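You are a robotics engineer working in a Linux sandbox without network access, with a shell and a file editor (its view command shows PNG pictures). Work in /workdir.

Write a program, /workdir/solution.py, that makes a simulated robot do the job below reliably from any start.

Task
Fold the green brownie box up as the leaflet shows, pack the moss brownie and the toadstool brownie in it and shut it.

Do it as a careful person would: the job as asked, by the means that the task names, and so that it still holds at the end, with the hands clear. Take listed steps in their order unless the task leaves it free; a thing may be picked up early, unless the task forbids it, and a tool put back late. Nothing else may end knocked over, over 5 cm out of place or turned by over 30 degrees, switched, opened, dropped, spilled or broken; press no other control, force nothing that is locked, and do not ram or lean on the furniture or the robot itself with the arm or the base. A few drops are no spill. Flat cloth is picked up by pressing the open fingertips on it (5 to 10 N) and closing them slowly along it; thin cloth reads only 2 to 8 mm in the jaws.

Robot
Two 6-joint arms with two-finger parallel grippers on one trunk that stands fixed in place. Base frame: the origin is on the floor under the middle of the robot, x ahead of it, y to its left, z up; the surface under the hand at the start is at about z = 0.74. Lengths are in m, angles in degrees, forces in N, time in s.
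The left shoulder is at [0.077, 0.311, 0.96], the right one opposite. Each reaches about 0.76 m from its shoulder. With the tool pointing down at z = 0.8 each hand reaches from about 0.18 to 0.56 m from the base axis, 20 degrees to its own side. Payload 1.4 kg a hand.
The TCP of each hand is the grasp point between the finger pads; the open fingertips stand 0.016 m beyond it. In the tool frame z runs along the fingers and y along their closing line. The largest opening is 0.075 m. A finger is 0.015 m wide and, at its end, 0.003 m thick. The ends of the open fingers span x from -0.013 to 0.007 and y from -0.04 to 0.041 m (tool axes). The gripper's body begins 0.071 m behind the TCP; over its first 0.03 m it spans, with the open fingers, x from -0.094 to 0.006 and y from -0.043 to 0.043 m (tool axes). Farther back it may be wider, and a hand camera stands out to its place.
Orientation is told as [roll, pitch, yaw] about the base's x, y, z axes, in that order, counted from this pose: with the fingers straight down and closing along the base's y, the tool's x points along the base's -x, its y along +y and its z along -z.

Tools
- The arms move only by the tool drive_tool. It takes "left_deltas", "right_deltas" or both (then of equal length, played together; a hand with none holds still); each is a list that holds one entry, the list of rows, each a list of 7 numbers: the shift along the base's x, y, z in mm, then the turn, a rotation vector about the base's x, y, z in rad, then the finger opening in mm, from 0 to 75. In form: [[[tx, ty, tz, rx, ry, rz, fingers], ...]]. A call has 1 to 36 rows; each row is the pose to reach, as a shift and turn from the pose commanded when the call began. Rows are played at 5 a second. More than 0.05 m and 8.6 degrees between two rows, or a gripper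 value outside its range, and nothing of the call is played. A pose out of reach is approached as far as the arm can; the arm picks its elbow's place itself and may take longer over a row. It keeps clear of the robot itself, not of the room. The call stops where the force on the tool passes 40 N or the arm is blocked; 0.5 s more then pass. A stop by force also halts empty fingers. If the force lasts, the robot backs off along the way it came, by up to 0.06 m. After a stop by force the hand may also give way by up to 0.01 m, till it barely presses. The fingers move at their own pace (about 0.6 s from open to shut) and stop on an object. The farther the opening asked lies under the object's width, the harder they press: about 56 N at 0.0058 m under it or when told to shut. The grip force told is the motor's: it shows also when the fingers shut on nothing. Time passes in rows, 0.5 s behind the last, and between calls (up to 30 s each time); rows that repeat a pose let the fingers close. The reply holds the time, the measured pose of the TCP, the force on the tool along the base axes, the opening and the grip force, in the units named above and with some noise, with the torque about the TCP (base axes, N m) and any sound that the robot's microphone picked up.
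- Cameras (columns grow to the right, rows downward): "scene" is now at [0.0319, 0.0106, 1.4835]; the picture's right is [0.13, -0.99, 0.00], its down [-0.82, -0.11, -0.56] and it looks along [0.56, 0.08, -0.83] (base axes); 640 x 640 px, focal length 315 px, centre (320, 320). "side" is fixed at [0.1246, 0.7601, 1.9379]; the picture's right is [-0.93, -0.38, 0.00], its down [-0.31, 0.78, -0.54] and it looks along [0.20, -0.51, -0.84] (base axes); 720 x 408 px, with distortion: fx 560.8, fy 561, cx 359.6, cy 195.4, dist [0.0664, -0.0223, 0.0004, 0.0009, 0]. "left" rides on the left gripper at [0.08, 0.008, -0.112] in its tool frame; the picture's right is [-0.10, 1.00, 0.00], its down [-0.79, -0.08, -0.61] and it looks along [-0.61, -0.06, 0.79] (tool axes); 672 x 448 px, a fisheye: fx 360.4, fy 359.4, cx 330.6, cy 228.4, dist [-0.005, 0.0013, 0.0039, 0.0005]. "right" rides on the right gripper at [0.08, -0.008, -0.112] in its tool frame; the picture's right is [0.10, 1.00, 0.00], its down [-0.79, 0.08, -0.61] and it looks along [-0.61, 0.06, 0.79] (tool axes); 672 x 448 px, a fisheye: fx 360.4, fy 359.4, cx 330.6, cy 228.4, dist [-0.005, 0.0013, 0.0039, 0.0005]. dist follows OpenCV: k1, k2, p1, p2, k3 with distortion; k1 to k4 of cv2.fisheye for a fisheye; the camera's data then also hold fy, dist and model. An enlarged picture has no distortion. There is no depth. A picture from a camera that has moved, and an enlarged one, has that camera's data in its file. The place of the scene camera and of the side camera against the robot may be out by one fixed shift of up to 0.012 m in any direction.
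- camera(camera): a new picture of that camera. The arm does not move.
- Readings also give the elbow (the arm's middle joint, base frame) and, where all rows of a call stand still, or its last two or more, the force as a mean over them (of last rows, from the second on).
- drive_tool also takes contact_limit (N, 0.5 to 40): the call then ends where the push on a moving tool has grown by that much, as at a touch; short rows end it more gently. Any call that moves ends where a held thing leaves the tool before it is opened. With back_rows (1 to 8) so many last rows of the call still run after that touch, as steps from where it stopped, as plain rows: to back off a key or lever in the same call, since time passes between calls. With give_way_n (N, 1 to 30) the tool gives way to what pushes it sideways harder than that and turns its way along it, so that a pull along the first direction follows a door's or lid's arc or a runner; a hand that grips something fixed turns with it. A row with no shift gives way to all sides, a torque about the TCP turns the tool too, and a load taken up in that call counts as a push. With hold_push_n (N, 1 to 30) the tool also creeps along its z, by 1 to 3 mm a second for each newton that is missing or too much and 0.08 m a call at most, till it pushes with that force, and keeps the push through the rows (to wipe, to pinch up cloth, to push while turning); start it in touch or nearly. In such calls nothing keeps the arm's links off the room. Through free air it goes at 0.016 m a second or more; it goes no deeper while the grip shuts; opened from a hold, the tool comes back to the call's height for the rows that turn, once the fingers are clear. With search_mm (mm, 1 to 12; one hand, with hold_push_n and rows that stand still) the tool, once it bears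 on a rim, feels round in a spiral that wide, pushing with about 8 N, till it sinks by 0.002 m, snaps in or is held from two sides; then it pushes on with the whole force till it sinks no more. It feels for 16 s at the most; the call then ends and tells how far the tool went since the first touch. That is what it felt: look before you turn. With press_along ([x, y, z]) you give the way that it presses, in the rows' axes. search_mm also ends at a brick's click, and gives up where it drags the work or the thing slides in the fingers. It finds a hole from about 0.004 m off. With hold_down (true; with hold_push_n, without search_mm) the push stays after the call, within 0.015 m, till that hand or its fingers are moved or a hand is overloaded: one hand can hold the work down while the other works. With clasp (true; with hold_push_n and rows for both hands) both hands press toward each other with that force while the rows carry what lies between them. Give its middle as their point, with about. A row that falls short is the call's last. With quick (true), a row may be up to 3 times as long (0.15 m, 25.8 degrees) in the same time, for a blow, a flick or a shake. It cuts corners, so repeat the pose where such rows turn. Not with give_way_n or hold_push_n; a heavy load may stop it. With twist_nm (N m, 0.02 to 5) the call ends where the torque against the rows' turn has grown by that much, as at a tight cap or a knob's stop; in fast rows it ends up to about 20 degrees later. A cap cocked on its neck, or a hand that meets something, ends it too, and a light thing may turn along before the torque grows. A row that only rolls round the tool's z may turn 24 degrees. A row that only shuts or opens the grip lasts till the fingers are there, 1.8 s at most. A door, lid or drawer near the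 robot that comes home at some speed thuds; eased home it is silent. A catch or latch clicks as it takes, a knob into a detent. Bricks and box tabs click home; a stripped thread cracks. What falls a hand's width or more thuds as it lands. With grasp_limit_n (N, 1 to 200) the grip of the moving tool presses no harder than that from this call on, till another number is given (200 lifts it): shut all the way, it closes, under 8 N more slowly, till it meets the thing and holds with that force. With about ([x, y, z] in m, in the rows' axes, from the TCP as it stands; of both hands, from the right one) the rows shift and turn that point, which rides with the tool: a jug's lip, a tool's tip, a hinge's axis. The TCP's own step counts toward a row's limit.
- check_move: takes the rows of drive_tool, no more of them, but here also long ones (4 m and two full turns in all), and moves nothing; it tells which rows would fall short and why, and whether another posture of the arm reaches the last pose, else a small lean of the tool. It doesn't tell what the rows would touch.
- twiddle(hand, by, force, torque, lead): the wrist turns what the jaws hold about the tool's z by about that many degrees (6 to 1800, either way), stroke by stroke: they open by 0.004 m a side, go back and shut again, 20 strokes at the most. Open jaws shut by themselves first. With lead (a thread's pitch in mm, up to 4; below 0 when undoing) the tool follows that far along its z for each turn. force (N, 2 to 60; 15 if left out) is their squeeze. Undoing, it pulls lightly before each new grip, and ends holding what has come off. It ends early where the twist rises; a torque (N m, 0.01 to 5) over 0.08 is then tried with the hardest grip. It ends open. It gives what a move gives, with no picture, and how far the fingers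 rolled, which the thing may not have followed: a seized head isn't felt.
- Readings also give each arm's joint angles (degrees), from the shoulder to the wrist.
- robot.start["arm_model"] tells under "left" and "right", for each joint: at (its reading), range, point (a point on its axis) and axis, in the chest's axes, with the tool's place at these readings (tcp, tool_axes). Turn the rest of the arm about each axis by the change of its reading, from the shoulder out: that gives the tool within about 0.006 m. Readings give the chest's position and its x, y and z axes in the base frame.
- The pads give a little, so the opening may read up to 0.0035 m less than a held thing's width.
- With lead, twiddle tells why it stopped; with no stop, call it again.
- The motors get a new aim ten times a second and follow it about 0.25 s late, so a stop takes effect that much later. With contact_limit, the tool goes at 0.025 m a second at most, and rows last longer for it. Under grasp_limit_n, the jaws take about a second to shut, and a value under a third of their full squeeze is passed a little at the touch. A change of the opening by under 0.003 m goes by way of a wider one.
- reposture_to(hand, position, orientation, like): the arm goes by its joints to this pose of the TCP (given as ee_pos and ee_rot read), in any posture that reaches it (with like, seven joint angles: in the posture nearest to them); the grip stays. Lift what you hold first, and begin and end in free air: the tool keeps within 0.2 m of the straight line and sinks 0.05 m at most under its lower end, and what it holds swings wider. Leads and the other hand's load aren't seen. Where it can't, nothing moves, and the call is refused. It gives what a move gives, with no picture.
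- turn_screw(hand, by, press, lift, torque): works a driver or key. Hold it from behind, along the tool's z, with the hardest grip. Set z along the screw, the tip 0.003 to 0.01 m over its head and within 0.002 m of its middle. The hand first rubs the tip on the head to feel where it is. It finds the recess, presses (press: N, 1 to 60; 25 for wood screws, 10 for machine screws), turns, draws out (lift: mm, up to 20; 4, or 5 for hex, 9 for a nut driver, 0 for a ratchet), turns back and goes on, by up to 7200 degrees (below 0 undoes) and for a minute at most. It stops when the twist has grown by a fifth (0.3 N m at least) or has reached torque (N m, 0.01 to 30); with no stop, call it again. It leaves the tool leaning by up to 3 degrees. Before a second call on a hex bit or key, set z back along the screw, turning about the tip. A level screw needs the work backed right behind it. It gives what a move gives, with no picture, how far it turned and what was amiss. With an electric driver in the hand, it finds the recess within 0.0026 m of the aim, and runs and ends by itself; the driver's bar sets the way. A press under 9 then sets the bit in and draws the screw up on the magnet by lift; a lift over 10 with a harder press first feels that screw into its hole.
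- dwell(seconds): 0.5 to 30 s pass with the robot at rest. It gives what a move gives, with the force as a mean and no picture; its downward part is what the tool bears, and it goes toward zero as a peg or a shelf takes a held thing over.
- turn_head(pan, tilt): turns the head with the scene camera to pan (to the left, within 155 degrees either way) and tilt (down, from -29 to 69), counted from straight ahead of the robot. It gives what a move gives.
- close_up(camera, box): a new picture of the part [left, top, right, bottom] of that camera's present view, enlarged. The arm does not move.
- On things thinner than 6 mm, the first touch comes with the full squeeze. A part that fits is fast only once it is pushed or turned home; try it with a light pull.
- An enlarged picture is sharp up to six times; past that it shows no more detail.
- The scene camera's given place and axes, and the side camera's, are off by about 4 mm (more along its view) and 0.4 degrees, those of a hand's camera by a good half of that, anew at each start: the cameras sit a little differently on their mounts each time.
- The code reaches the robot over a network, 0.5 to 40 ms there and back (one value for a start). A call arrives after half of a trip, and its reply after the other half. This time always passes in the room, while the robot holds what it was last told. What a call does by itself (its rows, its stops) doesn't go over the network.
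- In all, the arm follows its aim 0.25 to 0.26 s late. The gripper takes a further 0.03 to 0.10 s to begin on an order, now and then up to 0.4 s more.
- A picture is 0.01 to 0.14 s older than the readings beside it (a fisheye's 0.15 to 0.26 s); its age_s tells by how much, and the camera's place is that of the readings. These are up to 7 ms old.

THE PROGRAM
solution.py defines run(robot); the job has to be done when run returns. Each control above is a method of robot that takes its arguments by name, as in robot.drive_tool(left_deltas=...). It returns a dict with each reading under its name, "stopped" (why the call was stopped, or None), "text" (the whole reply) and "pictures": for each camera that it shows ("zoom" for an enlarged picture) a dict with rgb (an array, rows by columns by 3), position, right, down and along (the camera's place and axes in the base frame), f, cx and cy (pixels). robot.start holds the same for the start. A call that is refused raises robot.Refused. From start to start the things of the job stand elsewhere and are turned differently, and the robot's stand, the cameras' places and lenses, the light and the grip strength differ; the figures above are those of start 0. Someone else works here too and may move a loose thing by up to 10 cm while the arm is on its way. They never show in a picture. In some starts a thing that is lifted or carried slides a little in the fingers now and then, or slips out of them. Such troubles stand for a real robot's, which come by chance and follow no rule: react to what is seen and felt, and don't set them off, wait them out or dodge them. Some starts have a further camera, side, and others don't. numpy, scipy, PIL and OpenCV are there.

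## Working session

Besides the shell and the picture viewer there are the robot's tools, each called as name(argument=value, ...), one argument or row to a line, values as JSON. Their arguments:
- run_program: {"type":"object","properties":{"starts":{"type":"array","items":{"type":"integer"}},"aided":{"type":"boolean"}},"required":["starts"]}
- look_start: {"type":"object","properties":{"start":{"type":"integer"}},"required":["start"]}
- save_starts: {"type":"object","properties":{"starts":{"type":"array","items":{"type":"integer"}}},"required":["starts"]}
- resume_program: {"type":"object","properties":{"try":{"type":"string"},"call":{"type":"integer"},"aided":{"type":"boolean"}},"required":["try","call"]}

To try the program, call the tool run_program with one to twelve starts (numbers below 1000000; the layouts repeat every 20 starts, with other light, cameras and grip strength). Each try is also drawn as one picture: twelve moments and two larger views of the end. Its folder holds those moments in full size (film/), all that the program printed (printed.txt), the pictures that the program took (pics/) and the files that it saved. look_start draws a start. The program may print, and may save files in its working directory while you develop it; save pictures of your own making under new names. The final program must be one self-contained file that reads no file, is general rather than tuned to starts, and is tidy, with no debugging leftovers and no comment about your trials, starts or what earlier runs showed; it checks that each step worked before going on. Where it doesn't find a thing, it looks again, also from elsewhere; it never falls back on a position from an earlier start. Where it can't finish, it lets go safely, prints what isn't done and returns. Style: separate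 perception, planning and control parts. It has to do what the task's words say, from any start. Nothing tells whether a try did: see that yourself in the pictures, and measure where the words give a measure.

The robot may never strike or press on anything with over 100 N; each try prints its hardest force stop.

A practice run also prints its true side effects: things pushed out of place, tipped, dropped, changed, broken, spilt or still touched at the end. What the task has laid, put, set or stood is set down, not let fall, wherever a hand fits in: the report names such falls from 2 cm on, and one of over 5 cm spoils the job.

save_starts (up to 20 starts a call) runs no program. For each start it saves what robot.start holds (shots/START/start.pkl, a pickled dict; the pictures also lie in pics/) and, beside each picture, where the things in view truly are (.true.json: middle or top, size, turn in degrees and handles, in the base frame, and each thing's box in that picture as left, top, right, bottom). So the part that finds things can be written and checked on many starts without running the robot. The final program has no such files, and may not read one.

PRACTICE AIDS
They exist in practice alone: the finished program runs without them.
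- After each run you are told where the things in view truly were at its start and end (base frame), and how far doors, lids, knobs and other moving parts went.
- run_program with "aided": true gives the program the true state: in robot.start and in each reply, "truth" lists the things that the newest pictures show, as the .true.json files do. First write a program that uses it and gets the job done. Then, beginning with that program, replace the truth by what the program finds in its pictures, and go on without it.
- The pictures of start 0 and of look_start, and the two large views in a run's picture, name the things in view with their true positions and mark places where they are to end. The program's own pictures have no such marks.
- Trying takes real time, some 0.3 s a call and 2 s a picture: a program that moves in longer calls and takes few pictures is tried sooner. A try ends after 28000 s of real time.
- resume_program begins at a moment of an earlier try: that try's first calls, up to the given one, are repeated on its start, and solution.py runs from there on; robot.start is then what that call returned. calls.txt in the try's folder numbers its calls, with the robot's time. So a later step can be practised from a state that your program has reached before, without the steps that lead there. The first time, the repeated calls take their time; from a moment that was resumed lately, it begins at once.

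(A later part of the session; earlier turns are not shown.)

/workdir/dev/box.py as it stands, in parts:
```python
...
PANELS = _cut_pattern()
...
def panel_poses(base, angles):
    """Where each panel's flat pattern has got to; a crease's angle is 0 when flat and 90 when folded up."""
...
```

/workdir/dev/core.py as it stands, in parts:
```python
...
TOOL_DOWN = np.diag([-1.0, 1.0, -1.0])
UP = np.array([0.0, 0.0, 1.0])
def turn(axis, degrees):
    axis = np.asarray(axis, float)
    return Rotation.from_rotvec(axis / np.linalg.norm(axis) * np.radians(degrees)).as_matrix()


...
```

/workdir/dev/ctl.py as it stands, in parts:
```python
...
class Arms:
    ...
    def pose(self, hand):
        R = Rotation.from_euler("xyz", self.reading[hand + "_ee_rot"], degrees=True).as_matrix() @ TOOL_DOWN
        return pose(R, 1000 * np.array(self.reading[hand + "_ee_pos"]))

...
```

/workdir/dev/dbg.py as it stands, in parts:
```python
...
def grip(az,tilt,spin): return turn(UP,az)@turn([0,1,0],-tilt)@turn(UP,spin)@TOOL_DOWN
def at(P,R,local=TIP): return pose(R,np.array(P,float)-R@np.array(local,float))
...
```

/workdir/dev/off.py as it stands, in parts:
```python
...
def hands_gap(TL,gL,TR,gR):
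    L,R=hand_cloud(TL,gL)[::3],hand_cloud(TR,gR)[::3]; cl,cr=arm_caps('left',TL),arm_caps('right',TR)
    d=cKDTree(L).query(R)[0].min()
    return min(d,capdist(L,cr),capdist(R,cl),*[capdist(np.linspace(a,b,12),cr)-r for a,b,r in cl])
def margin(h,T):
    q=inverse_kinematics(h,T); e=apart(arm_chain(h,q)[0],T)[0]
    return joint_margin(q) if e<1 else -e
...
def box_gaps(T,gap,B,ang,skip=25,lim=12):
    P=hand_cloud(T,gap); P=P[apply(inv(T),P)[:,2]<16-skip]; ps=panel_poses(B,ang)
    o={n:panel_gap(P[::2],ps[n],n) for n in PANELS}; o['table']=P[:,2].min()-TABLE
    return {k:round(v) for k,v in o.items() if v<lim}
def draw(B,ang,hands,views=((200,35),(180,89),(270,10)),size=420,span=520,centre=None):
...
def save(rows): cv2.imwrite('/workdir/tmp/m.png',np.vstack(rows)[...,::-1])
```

resume_program(
  try="020_start2",
  call=21,
  aided=true,
)

```text
start 2: the program ran to its end; ended at 195 s after 69 calls; force stops 0; side effects: none; picture: runs/025_start2/film.png
truly, at the start (base frame, m): green brownie box middle [0.368, -0.106, 0.741], turned -179.0 degrees; moss brownie middle [0.259, 0.208, 0.758], turned -93.0 degrees; green brownie box inside top [0.368, -0.108, 0.743], turned -179.0 degrees; toadstool brownie middle [0.379, 0.202, 0.758], turned -93.0 degrees; green brownie box right side middle [0.265, -0.109, 0.741], turned to -0.0 degrees (shut 90.0, open 0.0); green brownie box front wall middle [0.366, -0.003, 0.741], turned to -0.0 degrees (shut 90.0, open 0.0); green brownie box right front ear middle [0.263, -0.011, 0.741], turned to -0.0 degrees (shut 90.0, open 0.0); green brownie box wall top middle [0.366, 0.032, 0.741], turned to -0.0 degrees (shut 90.0, open 0.0); green brownie box inner wall middle [0.365, 0.066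, 0.741], turned to -0.0 degrees (shut 90.0, open 0.0); green brownie box right back ear middle [0.267, -0.206, 0.741], turned to 0.0 degrees (shut 90.0, open 0.0); green brownie box back wall middle [0.371, -0.21, 0.741], turned to -0.0 degrees (shut 90.0, open 0.0); green brownie box left side middle [0.472, -0.104, 0.741], turned to -0.0 degrees (shut 90.0, open 0.0); green brownie box left front ear middle [0.469, -0.007, 0.741], turned to -0.0 degrees (shut 90.0, open 0.0); marble brownie board middle [0.319, 0.205, 0.744], turned -93.0 degrees; green brownie box left back ear middle [0.473, -0.202, 0.741], turned to 0.0 degrees (shut 90.0, open 0.0); green brownie box lid middle [0.373, -0.308, 0.741], turned to -0.0 degrees (shut 90.0, open 0.0)
truly, at the end (base frame, m): green brownie box middle [0.375, -0.149, 0.741], turned 179.0 degrees; moss brownie middle [0.259, 0.208, 0.758], turned -93.0 degrees; green brownie box inside top [0.375, -0.151, 0.743], turned 179.0 degrees; toadstool brownie middle [0.379, 0.202, 0.758], turned -93.0 degrees; green brownie box right front ear middle [0.302, -0.05, 0.773], turned to -0.8 degrees (shut 90.0, open 0.0); green brownie box right side middle [0.3, -0.148, 0.773], turned to 82.4 degrees (shut 90.0, open 0.0); green brownie box left side middle [0.452, -0.151, 0.773], turned to 80.0 degrees (shut 90.0, open 0.0); green brownie box front wall middle [0.378, -0.046, 0.742], turned to 0.0 degrees (shut 90.0, open 0.0); green brownie box left back ear middle [0.451, -0.249, 0.772], turned to -1.1 degrees (shut 90.0, open 0.0); green brownie box wall top middle [0.379, -0.011, 0.742], turned to 1.3 degrees (shut 90.0, open 0.0); green brownie box back wall middle [0.373, -0.253, 0.742], turned to 0.1 degrees (shut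 90.0, open 0.0); green brownie box right back ear middle [0.297, -0.245, 0.773], turned to -0.8 degrees (shut 90.0, open 0.0); green brownie box inner wall middle [0.38, 0.023, 0.742], turned to 0.0 degrees (shut 90.0, open 0.0); green brownie box left front ear middle [0.455, -0.054, 0.772], turned to -1.1 degrees (shut 90.0, open 0.0); green brownie box lid middle [0.37, -0.351, 0.742], turned to -0.2 degrees (shut 90.0, open 0.0); green brownie box left lid wing middle [0.461, -0.356, 0.742], turned to 0.1 degrees (shut 90.0, open 0.0)
truly, parts that move: green brownie box right side turns from 90 (shut) to 0 (open) degrees: -0 at the start, -0 to 138.6 on the way, 82.4 at the end; green brownie box front wall turns from 90 (shut) to 0 (open) degrees: -0 at the start, -3.7 to 0.2 on the way, 0 at the end; green brownie box right front ear turns from 90 (shut) to 0 (open) degrees: -0 at the start, -7.5 to 11.4 on the way, -0.8 at the end; green brownie box wall top turns from 90 (shut) to 0 (open) degrees: -0 at the start, -0 to 2.6 on the way, 1.3 at the end; green brownie box inner wall turns from 90 (shut) to 0 (open) degrees: -0 at the start, -0 to -0 on the way, 0 at the end; green brownie box right back ear turns from 90 (shut) to 0 (open) degrees: 0 at the start, -7.5 to 0.2 on the way, -0.8 at the end; green brownie box back wall turns from 90 (shut) to 0 (open) degrees: -0 at the start, -0 to 1.3 on the way, 0.1 at the end; green brownie box left side turns from 90 (shut) to 0 (open) degrees: -0 at the start, -0 to 135.6 on the way, 80 at the end
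2 resume box(370 -139 741)y0t0 ls=10 L (-0 -1 2) R (-0 -2 -2)
8 held box(375 -147 741)y0t0 ls=10 L (-6 6 26) R (1 1 2)
12 top box(376 -147 741)y0t0 ls=135 lbe=-2 lfe=-2 L (-5 7 24) R (9 -0 2)
14 waited box(376 -148 741)y0t0 ls=136 lbe=-2 lfe=-2 L (-6 6 24) R (8 -0 -0)
16 back box(376 -148 741)y0t0 ls=80 lbe=-1 lfe=-1 L (-6 7 24) R (-1 2 -4)
near side level (0.50 0.52 0.51 -0.26) 8 gap 57.0 16.2
34 flipped 57.0 box(372 -150 741)y0t0 rs=9 ls=80 lbe=-1 L (-4 -1 -1) R (-0 -1 -2)
41 held box(372 -150 741)y0t0 rs=9 ls=80 lbe=-1 lfe=-1 L (0 0 3) R (-1 -2 24)
45 top box(374 -149 741)y-1t0 rs=136 ls=80 rfe=-2 lbe=-1 rbe=-2 lfe=-1 L (-9 8 6) R (-0 0 24)
47 waited box(375 -149 741)y-1t0 rs=139 ls=80 rfe=-8 lbe=-1 rbe=-8 lfe=-1 L (-8 7 5) R (0 -1 23)
49 back box(375 -149 741)y-1t0 ls=80 rs=82 lbe=-1 rfe=-1 rbe=-1 lfe=-1 L (-0 0 -4) R (-1 -2 24)
56 held box(375 -149 741)y-1t0 ls=80 lbe=-1 rfe=-1 rs=82 rbe=-1 lfe=-1 L (-1 -0 2) R (1 -1 23)
59 e box(375 -149 742)y-1t0 rfe=11 ls=80 lbe=-1 rs=105 fw=-2 wt=1 rbe=-1 lfe=-1 L (-10 6 2) R (2 -2 23)
61 e box(375 -149 743)y-1t1 rfe=11 ls=80 bw=1 lbe=-1 rs=114 fw=-4 wt=3 rbe=-1 lfe=-1 L (-10 10 5) R (1 -2 24)
63 e box(375 -149 741)y-1t0 rs=127 ls=80 lbe=-1 rbe=-1 wt=1 lfe=-1 L (-5 9 2) R (1 -1 23)
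65 pinched box(375 -149 741)y-1t0 rs=123 ls=80 lbe=-1 rbe=-1 wt=1 lfe=-1 L (-7 8 3) R (1 -1 24)
68 off box(376 -149 741)y-1t0 ls=80 rfe=-1 lbe=-1 rs=85 rbe=-1 lfe=-1 wt=1 L (-2 1 -3) R (1 -2 23)
```

```bash
cd /workdir
cat > tmp/t2.py <<'E'
import sys; sys.path.insert(0,'dev')
from off import *
def O(rx,ry,spin): return turn([0,1,0],ry)@turn([1,0,0],rx)@turn(UP,spin)@TOOL_DOWN
def ear_pose(B,name,a,lean=83,r=42,depth=24):
    sx=-1 if 'near' in name else 1; sd=name.split()[0]+' side'
    P=panel_poses(B,{sd:lean,name:a})[name]; sy=PANELS[name][1][1]
    Z=np.array([-sx,0,0.]); X=np.array([0,sx*sy,0.])
    return P@at([sx*(132.5-depth),sy*(68.3+r),1.5],np.c_[X,np.cross(Z,X),Z])
rows=[]
for bx,by in ((370,-150),(410,-150),(370,-190),(410,-190)):
  B=pose(p=(bx,by,740)); TH=B@at([10,180,3],grip(-65,35,-90)); print(bx,by,round(margin('left',TH)))
  for name in ('near front ear','far front ear','near back ear','far back ear'):
    Ts=[ear_pose(B,name,a) for a in (7,45,90,120,150)]
    print(' ',name,[round(margin('right',T)) for T in Ts],[round(hands_gap(TH,0,T,3)) for T in Ts] if 'front' in name else '',box_gaps(Ts[-1],3,B,{'near side':83,'far side':83},skip=0))
B=pose(p=(370,-150,740)); TH=B@at([10,180,3],grip(-65,35,-90))
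for n,a in(('near front ear',45),('far front ear',150)): rows.append(draw(B,{'near side':83,'far side':83,n:a},{'left':(TH,0),'right':(ear_pose(B,n,a),3)}))
save(rows)
E
python3 tmp/t2.py
```

```text
370 -150 7
  near front ear [51, 49, 52, 56, 29] [0, 11, 62, 78, 52] {'near side': 7}
  far front ear [7, 25, 25, 24, 25] [62, 51, 96, 112, 95] {'far side': -1, 'far front ear': 9}
  near back ear [28, 41, 50, 51, 47]  {'near side': 7}
  far back ear [33, 33, 33, 33, 33]  {'far side': -1, 'far back ear': 9}
410 -150 3
  near front ear [49, 46, 48, 53, 32] [0, 11, 62, 78, 52] {'near side': 7}
  far front ear [9, 15, 14, 14, 14] [62, 51, 96, 112, 95] {'far side': -1, 'far front ear': 9}
  near back ear [36, 51, 56, 56, 56]  {'near side': 7}
  far back ear [25, 25, 25, 25, 25]  {'far side': -1, 'far back ear': 9}
370 -190 11
  near front ear [55, 53, 55, 52, 36] [0, 11, 62, 78, 52] {'near side': 7}
  far front ear [12, 28, 28, 28, 28] [62, 51, 96, 112, 95] {'far side': -1, 'far front ear': 9}
  near back ear [29, 41, 48, 47, 43]  {'near side': 7}
  far back ear [34, 33, 33, 33, 34]  {'far side': -1, 'far back ear': 9}
410 -190 7
  near front ear [53, 50, 51, 55, 39] [0, 11, 62, 78, 52] {'near side': 7}
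  far front ear [14, 19, 19, 19, 19] [62, 51, 96, 112, 95] {'far side': -1, 'far front ear': 9}
  near back ear [39, 51, 57, 57, 52]  {'near side': 7}
  far back ear [27, 26, 26, 26, 26]  {'far side': -1, 'far back ear': 9}
```

```bash
cd /workdir; ls; ls dev runs
```

```text
dev
pics
runs
shots
solution.py
start0
tmp
dev:
box.py
core.py
ctl.py
dbg.py
e1.py
e10.py
e11.py
e12.py
e2.py
e3.py
e4.py
e5.py
e6.py
e7.py
e8.py
e9.py
kin.py
lab.py
lib0.py
mk.sh
mont.py
off.py
util.py

runs:
002_start5
003_start5
004_start2
005_start2
006_start2
007_start13
008_start13
009_start13
010_start13
011_start13
012_start13
013_start13
014_start10
015_start13
016_start2
017_start2
018_start2
019_start2
020_start2
021_start2
022_start2
023_start2
024_start2
025_start2
```

```bash
cd /workdir/dev; cat core.py box.py ctl.py
```

```text
import numpy as np
from scipy.spatial.transform import Rotation

HANDS = ("left", "right")
TOOL_DOWN = np.diag([-1.0, 1.0, -1.0])
UP = np.array([0.0, 0.0, 1.0])


def turn(axis, degrees):
    axis = np.asarray(axis, float)
    return Rotation.from_rotvec(axis / np.linalg.norm(axis) * np.radians(degrees)).as_matrix()


def rotvec(R):
    return Rotation.from_matrix(R).as_rotvec()


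def pose(R=np.eye(3), p=(0, 0, 0)):
    T = np.eye(4)
    T[:3, :3], T[:3, 3] = R, p
    return T


def shift(x, y, z):
    return pose(p=(x, y, z))


def inv(T):
    return pose(T[:3, :3].T, -T[:3, :3].T @ T[:3, 3])


def apply(T, points):
    return np.asarray(points, float) @ T[:3, :3].T + T[:3, 3]


def about(point, axis, degrees):
    R = turn(axis, degrees)
    return pose(R, np.asarray(point, float) - R @ np.asarray(point, float))


def blend(A, B, s):
    w = rotvec(B[:3, :3] @ A[:3, :3].T)
    return pose(Rotation.from_rotvec(w * s).as_matrix() @ A[:3, :3], A[:3, 3] + (B[:3, 3] - A[:3, 3]) * s)


def apart(A, B):
    return np.linalg.norm(A[:3, 3] - B[:3, 3]), np.degrees(np.linalg.norm(rotvec(B[:3, :3] @ A[:3, :3].T)))


SHOULDER = {"left": np.array([60.0, 300.0, 960.0]), "right": np.array([60.0, -300.0, 960.0])}
UPPER_ARM, FOREARM, FOREARM_BEND, WRIST_LINK = 264.0, 252.2, np.arctan2(60, 245), 74.0
WRIST_IN_TOOL = np.array([-44.0, 0.0, -166.3])


def inverse_kinematics(hand, T):
    X, Z = T[:3, 0], T[:3, 2]
    W = apply(T, WRIST_IN_TOOL) - SHOULDER[hand]
    yaw = np.arctan2(W[1], W[0])
    out, side = np.array([np.cos(yaw), np.sin(yaw), 0]), np.array([-np.sin(yaw), np.cos(yaw), 0])
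    pitch = np.arctan2(-Z @ out, -Z[2])
    r, z = W @ out - 20 + WRIST_LINK * np.sin(pitch), W[2] + WRIST_LINK * np.cos(pitch)
    span = np.hypot(r, z)
    cosine = (UPPER_ARM ** 2 + span ** 2 - FOREARM ** 2) / (2 * UPPER_ARM * span)
    lift = np.arctan2(r, z) - np.arccos(np.clip(cosine, -1, 1))
    fore = np.arctan2(UPPER_ARM * np.cos(lift) - z, r - UPPER_ARM * np.sin(lift)) + FOREARM_BEND
    rest = np.sin(pitch) * UP - np.cos(pitch) * out
    roll = np.arctan2(np.cross(rest, X) @ -Z, rest @ X)
    return np.degrees([yaw, lift, fore - lift + np.pi / 2, pitch - fore + np.pi / 2,
                       np.arcsin(np.clip(Z @ side, -1, 1)), roll])


def arm_chain(hand, q):
    """TCP pose, a point on each joint's axis, and these axes."""
    yaw, lift, elbow, bend = np.radians(q[:4])
    out, side = np.array([np.cos(yaw), np.sin(yaw), 0]), np.array([-np.sin(yaw), np.cos(yaw), 0])
    fore = lift + elbow - np.pi / 2
    pitch = fore + bend - np.pi / 2
    S = SHOULDER[hand] + 20 * out
    E = S + UPPER_ARM * (np.sin(lift) * out + np.cos(lift) * UP)
    J = E + FOREARM * (np.cos(fore - FOREARM_BEND) * out - np.sin(fore - FOREARM_BEND) * UP)
    link, normal = -np.sin(pitch) * out - np.cos(pitch) * UP, np.cos(pitch) * out - np.sin(pitch) * UP
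    W = J + WRIST_LINK * link
    Z = turn(normal, q[4]) @ link
    X = turn(-Z, q[5]) @ -normal
    R = np.column_stack([X, np.cross(Z, X), Z])
    return (pose(R, W - R @ WRIST_IN_TOOL), np.array([SHOULDER[hand], S, E, J, W, W]),
            np.array([UP, side, side, side, normal, -Z]))


def joint_margin(q):
    return min(q[1] + 88, 118 - q[1], q[2] - 20, 175 - q[2], 88 - abs(q[3]), 88 - abs(q[4]), 118 - abs(q[5]))


def joint_torques(hand, q, force, point):
    _, pivots, axes = arm_chain(hand, q)
    return np.cross(axes, point - pivots) @ force / 1000


TABLE, CARD = 740.0, 3.0


def _mirrored(half):
    return half + [(-x, y) for x, y in reversed(half)]


def _cut_pattern():
    """Panel name -> (parent, direction from its crease outward, the crease's offset, outline), lying flat."""
    front, back = (0, 1), (0, -1)
    panels = {"base": (None, None, None, _mirrored([(71.5, -71.5), (71.5, 71.5)])),
              "front wall": ("base", front, 71.5, _mirrored([(73, 71.5), (73, 134.7)])),
              "wall top": ("front wall", front, 134.7, _mirrored([(69, 134.7), (69, 141.3)])),
              "inner wall": ("wall top", front, 141.3,
                             _mirrored([(69, 141.3), (66, 202), (56, 202), (54, 205), (24, 205), (22, 202)])),
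              "back wall": ("base", back, 71.5, _mirrored([(71.5, -134.7), (71.5, -71.5)])),
              "lid": ("back wall", back, 134.7, _mirrored([(67.5, -266.5), (67.5, -134.7)])),
              "flap": ("lid", back, 266.5, _mirrored([(50, -320), (62, -266.5)]))}
    side = [(71.5, -68.3), (134.6, -68.3), (134.6, 68.3), (71.5, 68.3)]
    ear = [(74.5, 68.3), (132.5, 68.3), (132.5, 108), (122.5, 128), (74.5, 128)]
    wing = [(67, -259), (121.5, -237.5), (121.5, -200.5), (110, -178), (100, -162), (88.5, -150), (77.5, -142.5),
            (67, -140)]
    for name, s in (("near", -1), ("far", 1)):
        panels[name + " side"] = ("base", (s, 0), 71.5, [(s * x, y) for x, y in side][::s])
        panels[name + " wing"] = ("lid", (s, 0), 67.0, [(s * x, y) for x, y in wing][::s])
        for end, t in (("front", 1), ("back", -1)):
            panels[f"{name} {end} ear"] = (name + " side", (0, t), 68.3, [(s * x, t * y) for x, y in ear][::s * t])
    return panels


PANELS = _cut_pattern()
CREASES = list(PANELS)[1:]


def panel_poses(base, angles):
    """Where each panel's flat pattern has got to; a crease's angle is 0 when flat and 90 when folded up."""
    poses = {"base": base}
    for name in CREASES:
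        parent, (x, y), offset, _ = PANELS[name]
        poses[name] = poses[parent] @ about((x * offset, y * offset, CARD / 2), (y, -x, 0), angles.get(name, 0.0))
    return poses


def crease_frame(name):
    """Flat frame on a panel's crease: x points out over the panel, y along the crease, z up."""
    _, (x, y), offset, _ = PANELS[name]
    return pose(np.array([[x, -y, 0], [y, x, 0], [0, 0, 1.0]]), (x * offset, y * offset, CARD / 2))


STIFFNESS = np.radians([70.0, 70.0, 70.0, 25.0, 10.0, 10.0])   # N m per degree of lag
DEAD_BAND = np.array([0.35, 1.2, 1.0, 0.9, 0.8, 0.7])
TIP = np.array([0.0, 0.0, 16.0])


class Blocked(Exception):
    pass


class Step:
    """A pose to pass; push is the force that the tool point `at` is to put on the work."""

    def __init__(self, T, gap=None, push=(0, 0, 0), at=TIP, rows=1):
        self.T, self.gap, self.push, self.at, self.rows = T, gap, np.asarray(push, float), np.asarray(at, float), rows


class Arms:
    def __init__(self, robot):
        self.robot, self.reading = robot, robot.start
        self.aim = {h: self.pose(h) for h in HANDS}
        self.jaws = {h: self.gap(h) for h in HANDS}
        self.push = {h: np.zeros(3) for h in HANDS}
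        self.band = {h: {1: DEAD_BAND.copy(), -1: -DEAD_BAND} for h in HANDS}
        self.calls = 0

    def call(self, name, **arguments):
        reply = getattr(self.robot, name)(**arguments)
        self.calls += 1
        if "left_ee_pos" in reply:
            self.reading = reply
        return reply

    def pose(self, hand):
        R = Rotation.from_euler("xyz", self.reading[hand + "_ee_rot"], degrees=True).as_matrix() @ TOOL_DOWN
        return pose(R, 1000 * np.array(self.reading[hand + "_ee_pos"]))

    def gap(self, hand):
        return 1000 * self.reading[hand + "_finger_gap"]

    def force(self, hand):
        return np.array(self.reading[hand + "_contact_force"])

    def _rows(self, hand, steps, pace, spin):
        T, gap, push = self.pose(hand), self.jaws[hand], self.push[hand]
        rest = inverse_kinematics(hand, T)
        low, high = self.band[hand][-1], self.band[hand][1]
        lead = np.clip(inverse_kinematics(hand, self.aim[hand]) - rest, low, high) * (not push.any())
        rows, way, since = [], np.zeros(6), np.zeros(6)
        for step in steps:
            distance, angle = apart(T, step.T)
            count = int(max(step.rows, np.ceil(distance / pace), np.ceil(angle / spin)))
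            end_gap = gap if step.gap is None else step.gap
            for s in np.arange(1, count + 1) / count:
                here = blend(T, step.T, s)
                q = inverse_kinematics(hand, here)
                moves = np.abs(q - rest) > 0.12
                since = np.where(moves, since * (np.sign(q - rest) == way) + np.abs(q - rest), since)
                way = np.where(moves, np.sign(q - rest), way)
                lead = np.where(moves, np.where(q > rest, high, low), lead)
                rest = np.where(moves, q, rest)
                load = joint_torques(hand, q, push + (step.push - push) * s, apply(here, step.at)) / STIFFNESS
                rows.append((arm_chain(hand, q + lead + load)[0], gap + (end_gap - gap) * s))
            T, gap, push = step.T, end_gap, step.push
        self.push[hand] = push
        return rows, way * (since > 0.12)

    def _learn(self, hand, way, before):
        q = inverse_kinematics(hand, self.pose(hand))
        lag = inverse_kinematics(hand, self.aim[hand]) - q
        for j in np.flatnonzero(way):
            side = int(way[j])
            band = self.band[hand][side]
            if abs(q[j] - before[j]) > 0.12 or side * lag[j] > side * band[j]:
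                band[j] += 0.6 * (side * np.clip(side * lag[j], 0, 2.2 * DEAD_BAND[j]) - band[j])

    def move(self, pace=30.0, spin=6.0, free=True, options={}, **paths):
        planned = {h: self._rows(h, steps, pace, spin) for h, steps in paths.items()}
        before = {h: inverse_kinematics(h, self.pose(h)) for h in paths}
        reply = self.play({h: rows for h, (rows, _) in planned.items()}, options)
        for h, (_, way) in planned.items():
            if free and not self.push[h].any():
                self._learn(h, way, before[h])
        return reply

    def play(self, rows, options={}):
        length = max(map(len, rows.values()))
        last, timeline = {h: (self.aim[h], self.jaws[h]) for h in rows}, []
        for k in range(length):
            row = {h: r[min(k, len(r) - 1)] for h, r in rows.items()}
            spans = np.array([apart(last[h][0], row[h][0]) for h in rows])
            parts = int(np.ceil(max(1, (spans / [48.0, 8.3]).max())))
            timeline += [{h: (blend(last[h][0], row[h][0], i / parts), row[h][1]) for h in rows}
                         for i in range(1, parts + 1)]
            last = row
        for start in range(0, len(timeline), 36):
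            chunk = timeline[start:start + 36]
            deltas = {h + "_deltas": [[self._delta(h, *row[h]) for row in chunk]] for h in rows}
            reply = self.call("drive_tool", **deltas, **options)
            cut = reply["stopped"] or next((k + ": " + str(reply[k]) for k in reply if "out of reach" in k), None)
            for h in rows:
                self.aim[h], self.jaws[h] = (self.pose(h), self.gap(h)) if cut else chunk[-1][h]
                if cut:
                    self.push[h] = np.zeros(3)
            if cut:
                raise Blocked(cut)
        return reply

    def _delta(self, hand, T, gap):
        A = self.aim[hand]
        return [*map(float, T[:3, 3] - A[:3, 3]), *map(float, rotvec(T[:3, :3] @ A[:3, :3].T)),
                float(np.clip(gap, 0, 75))]
```

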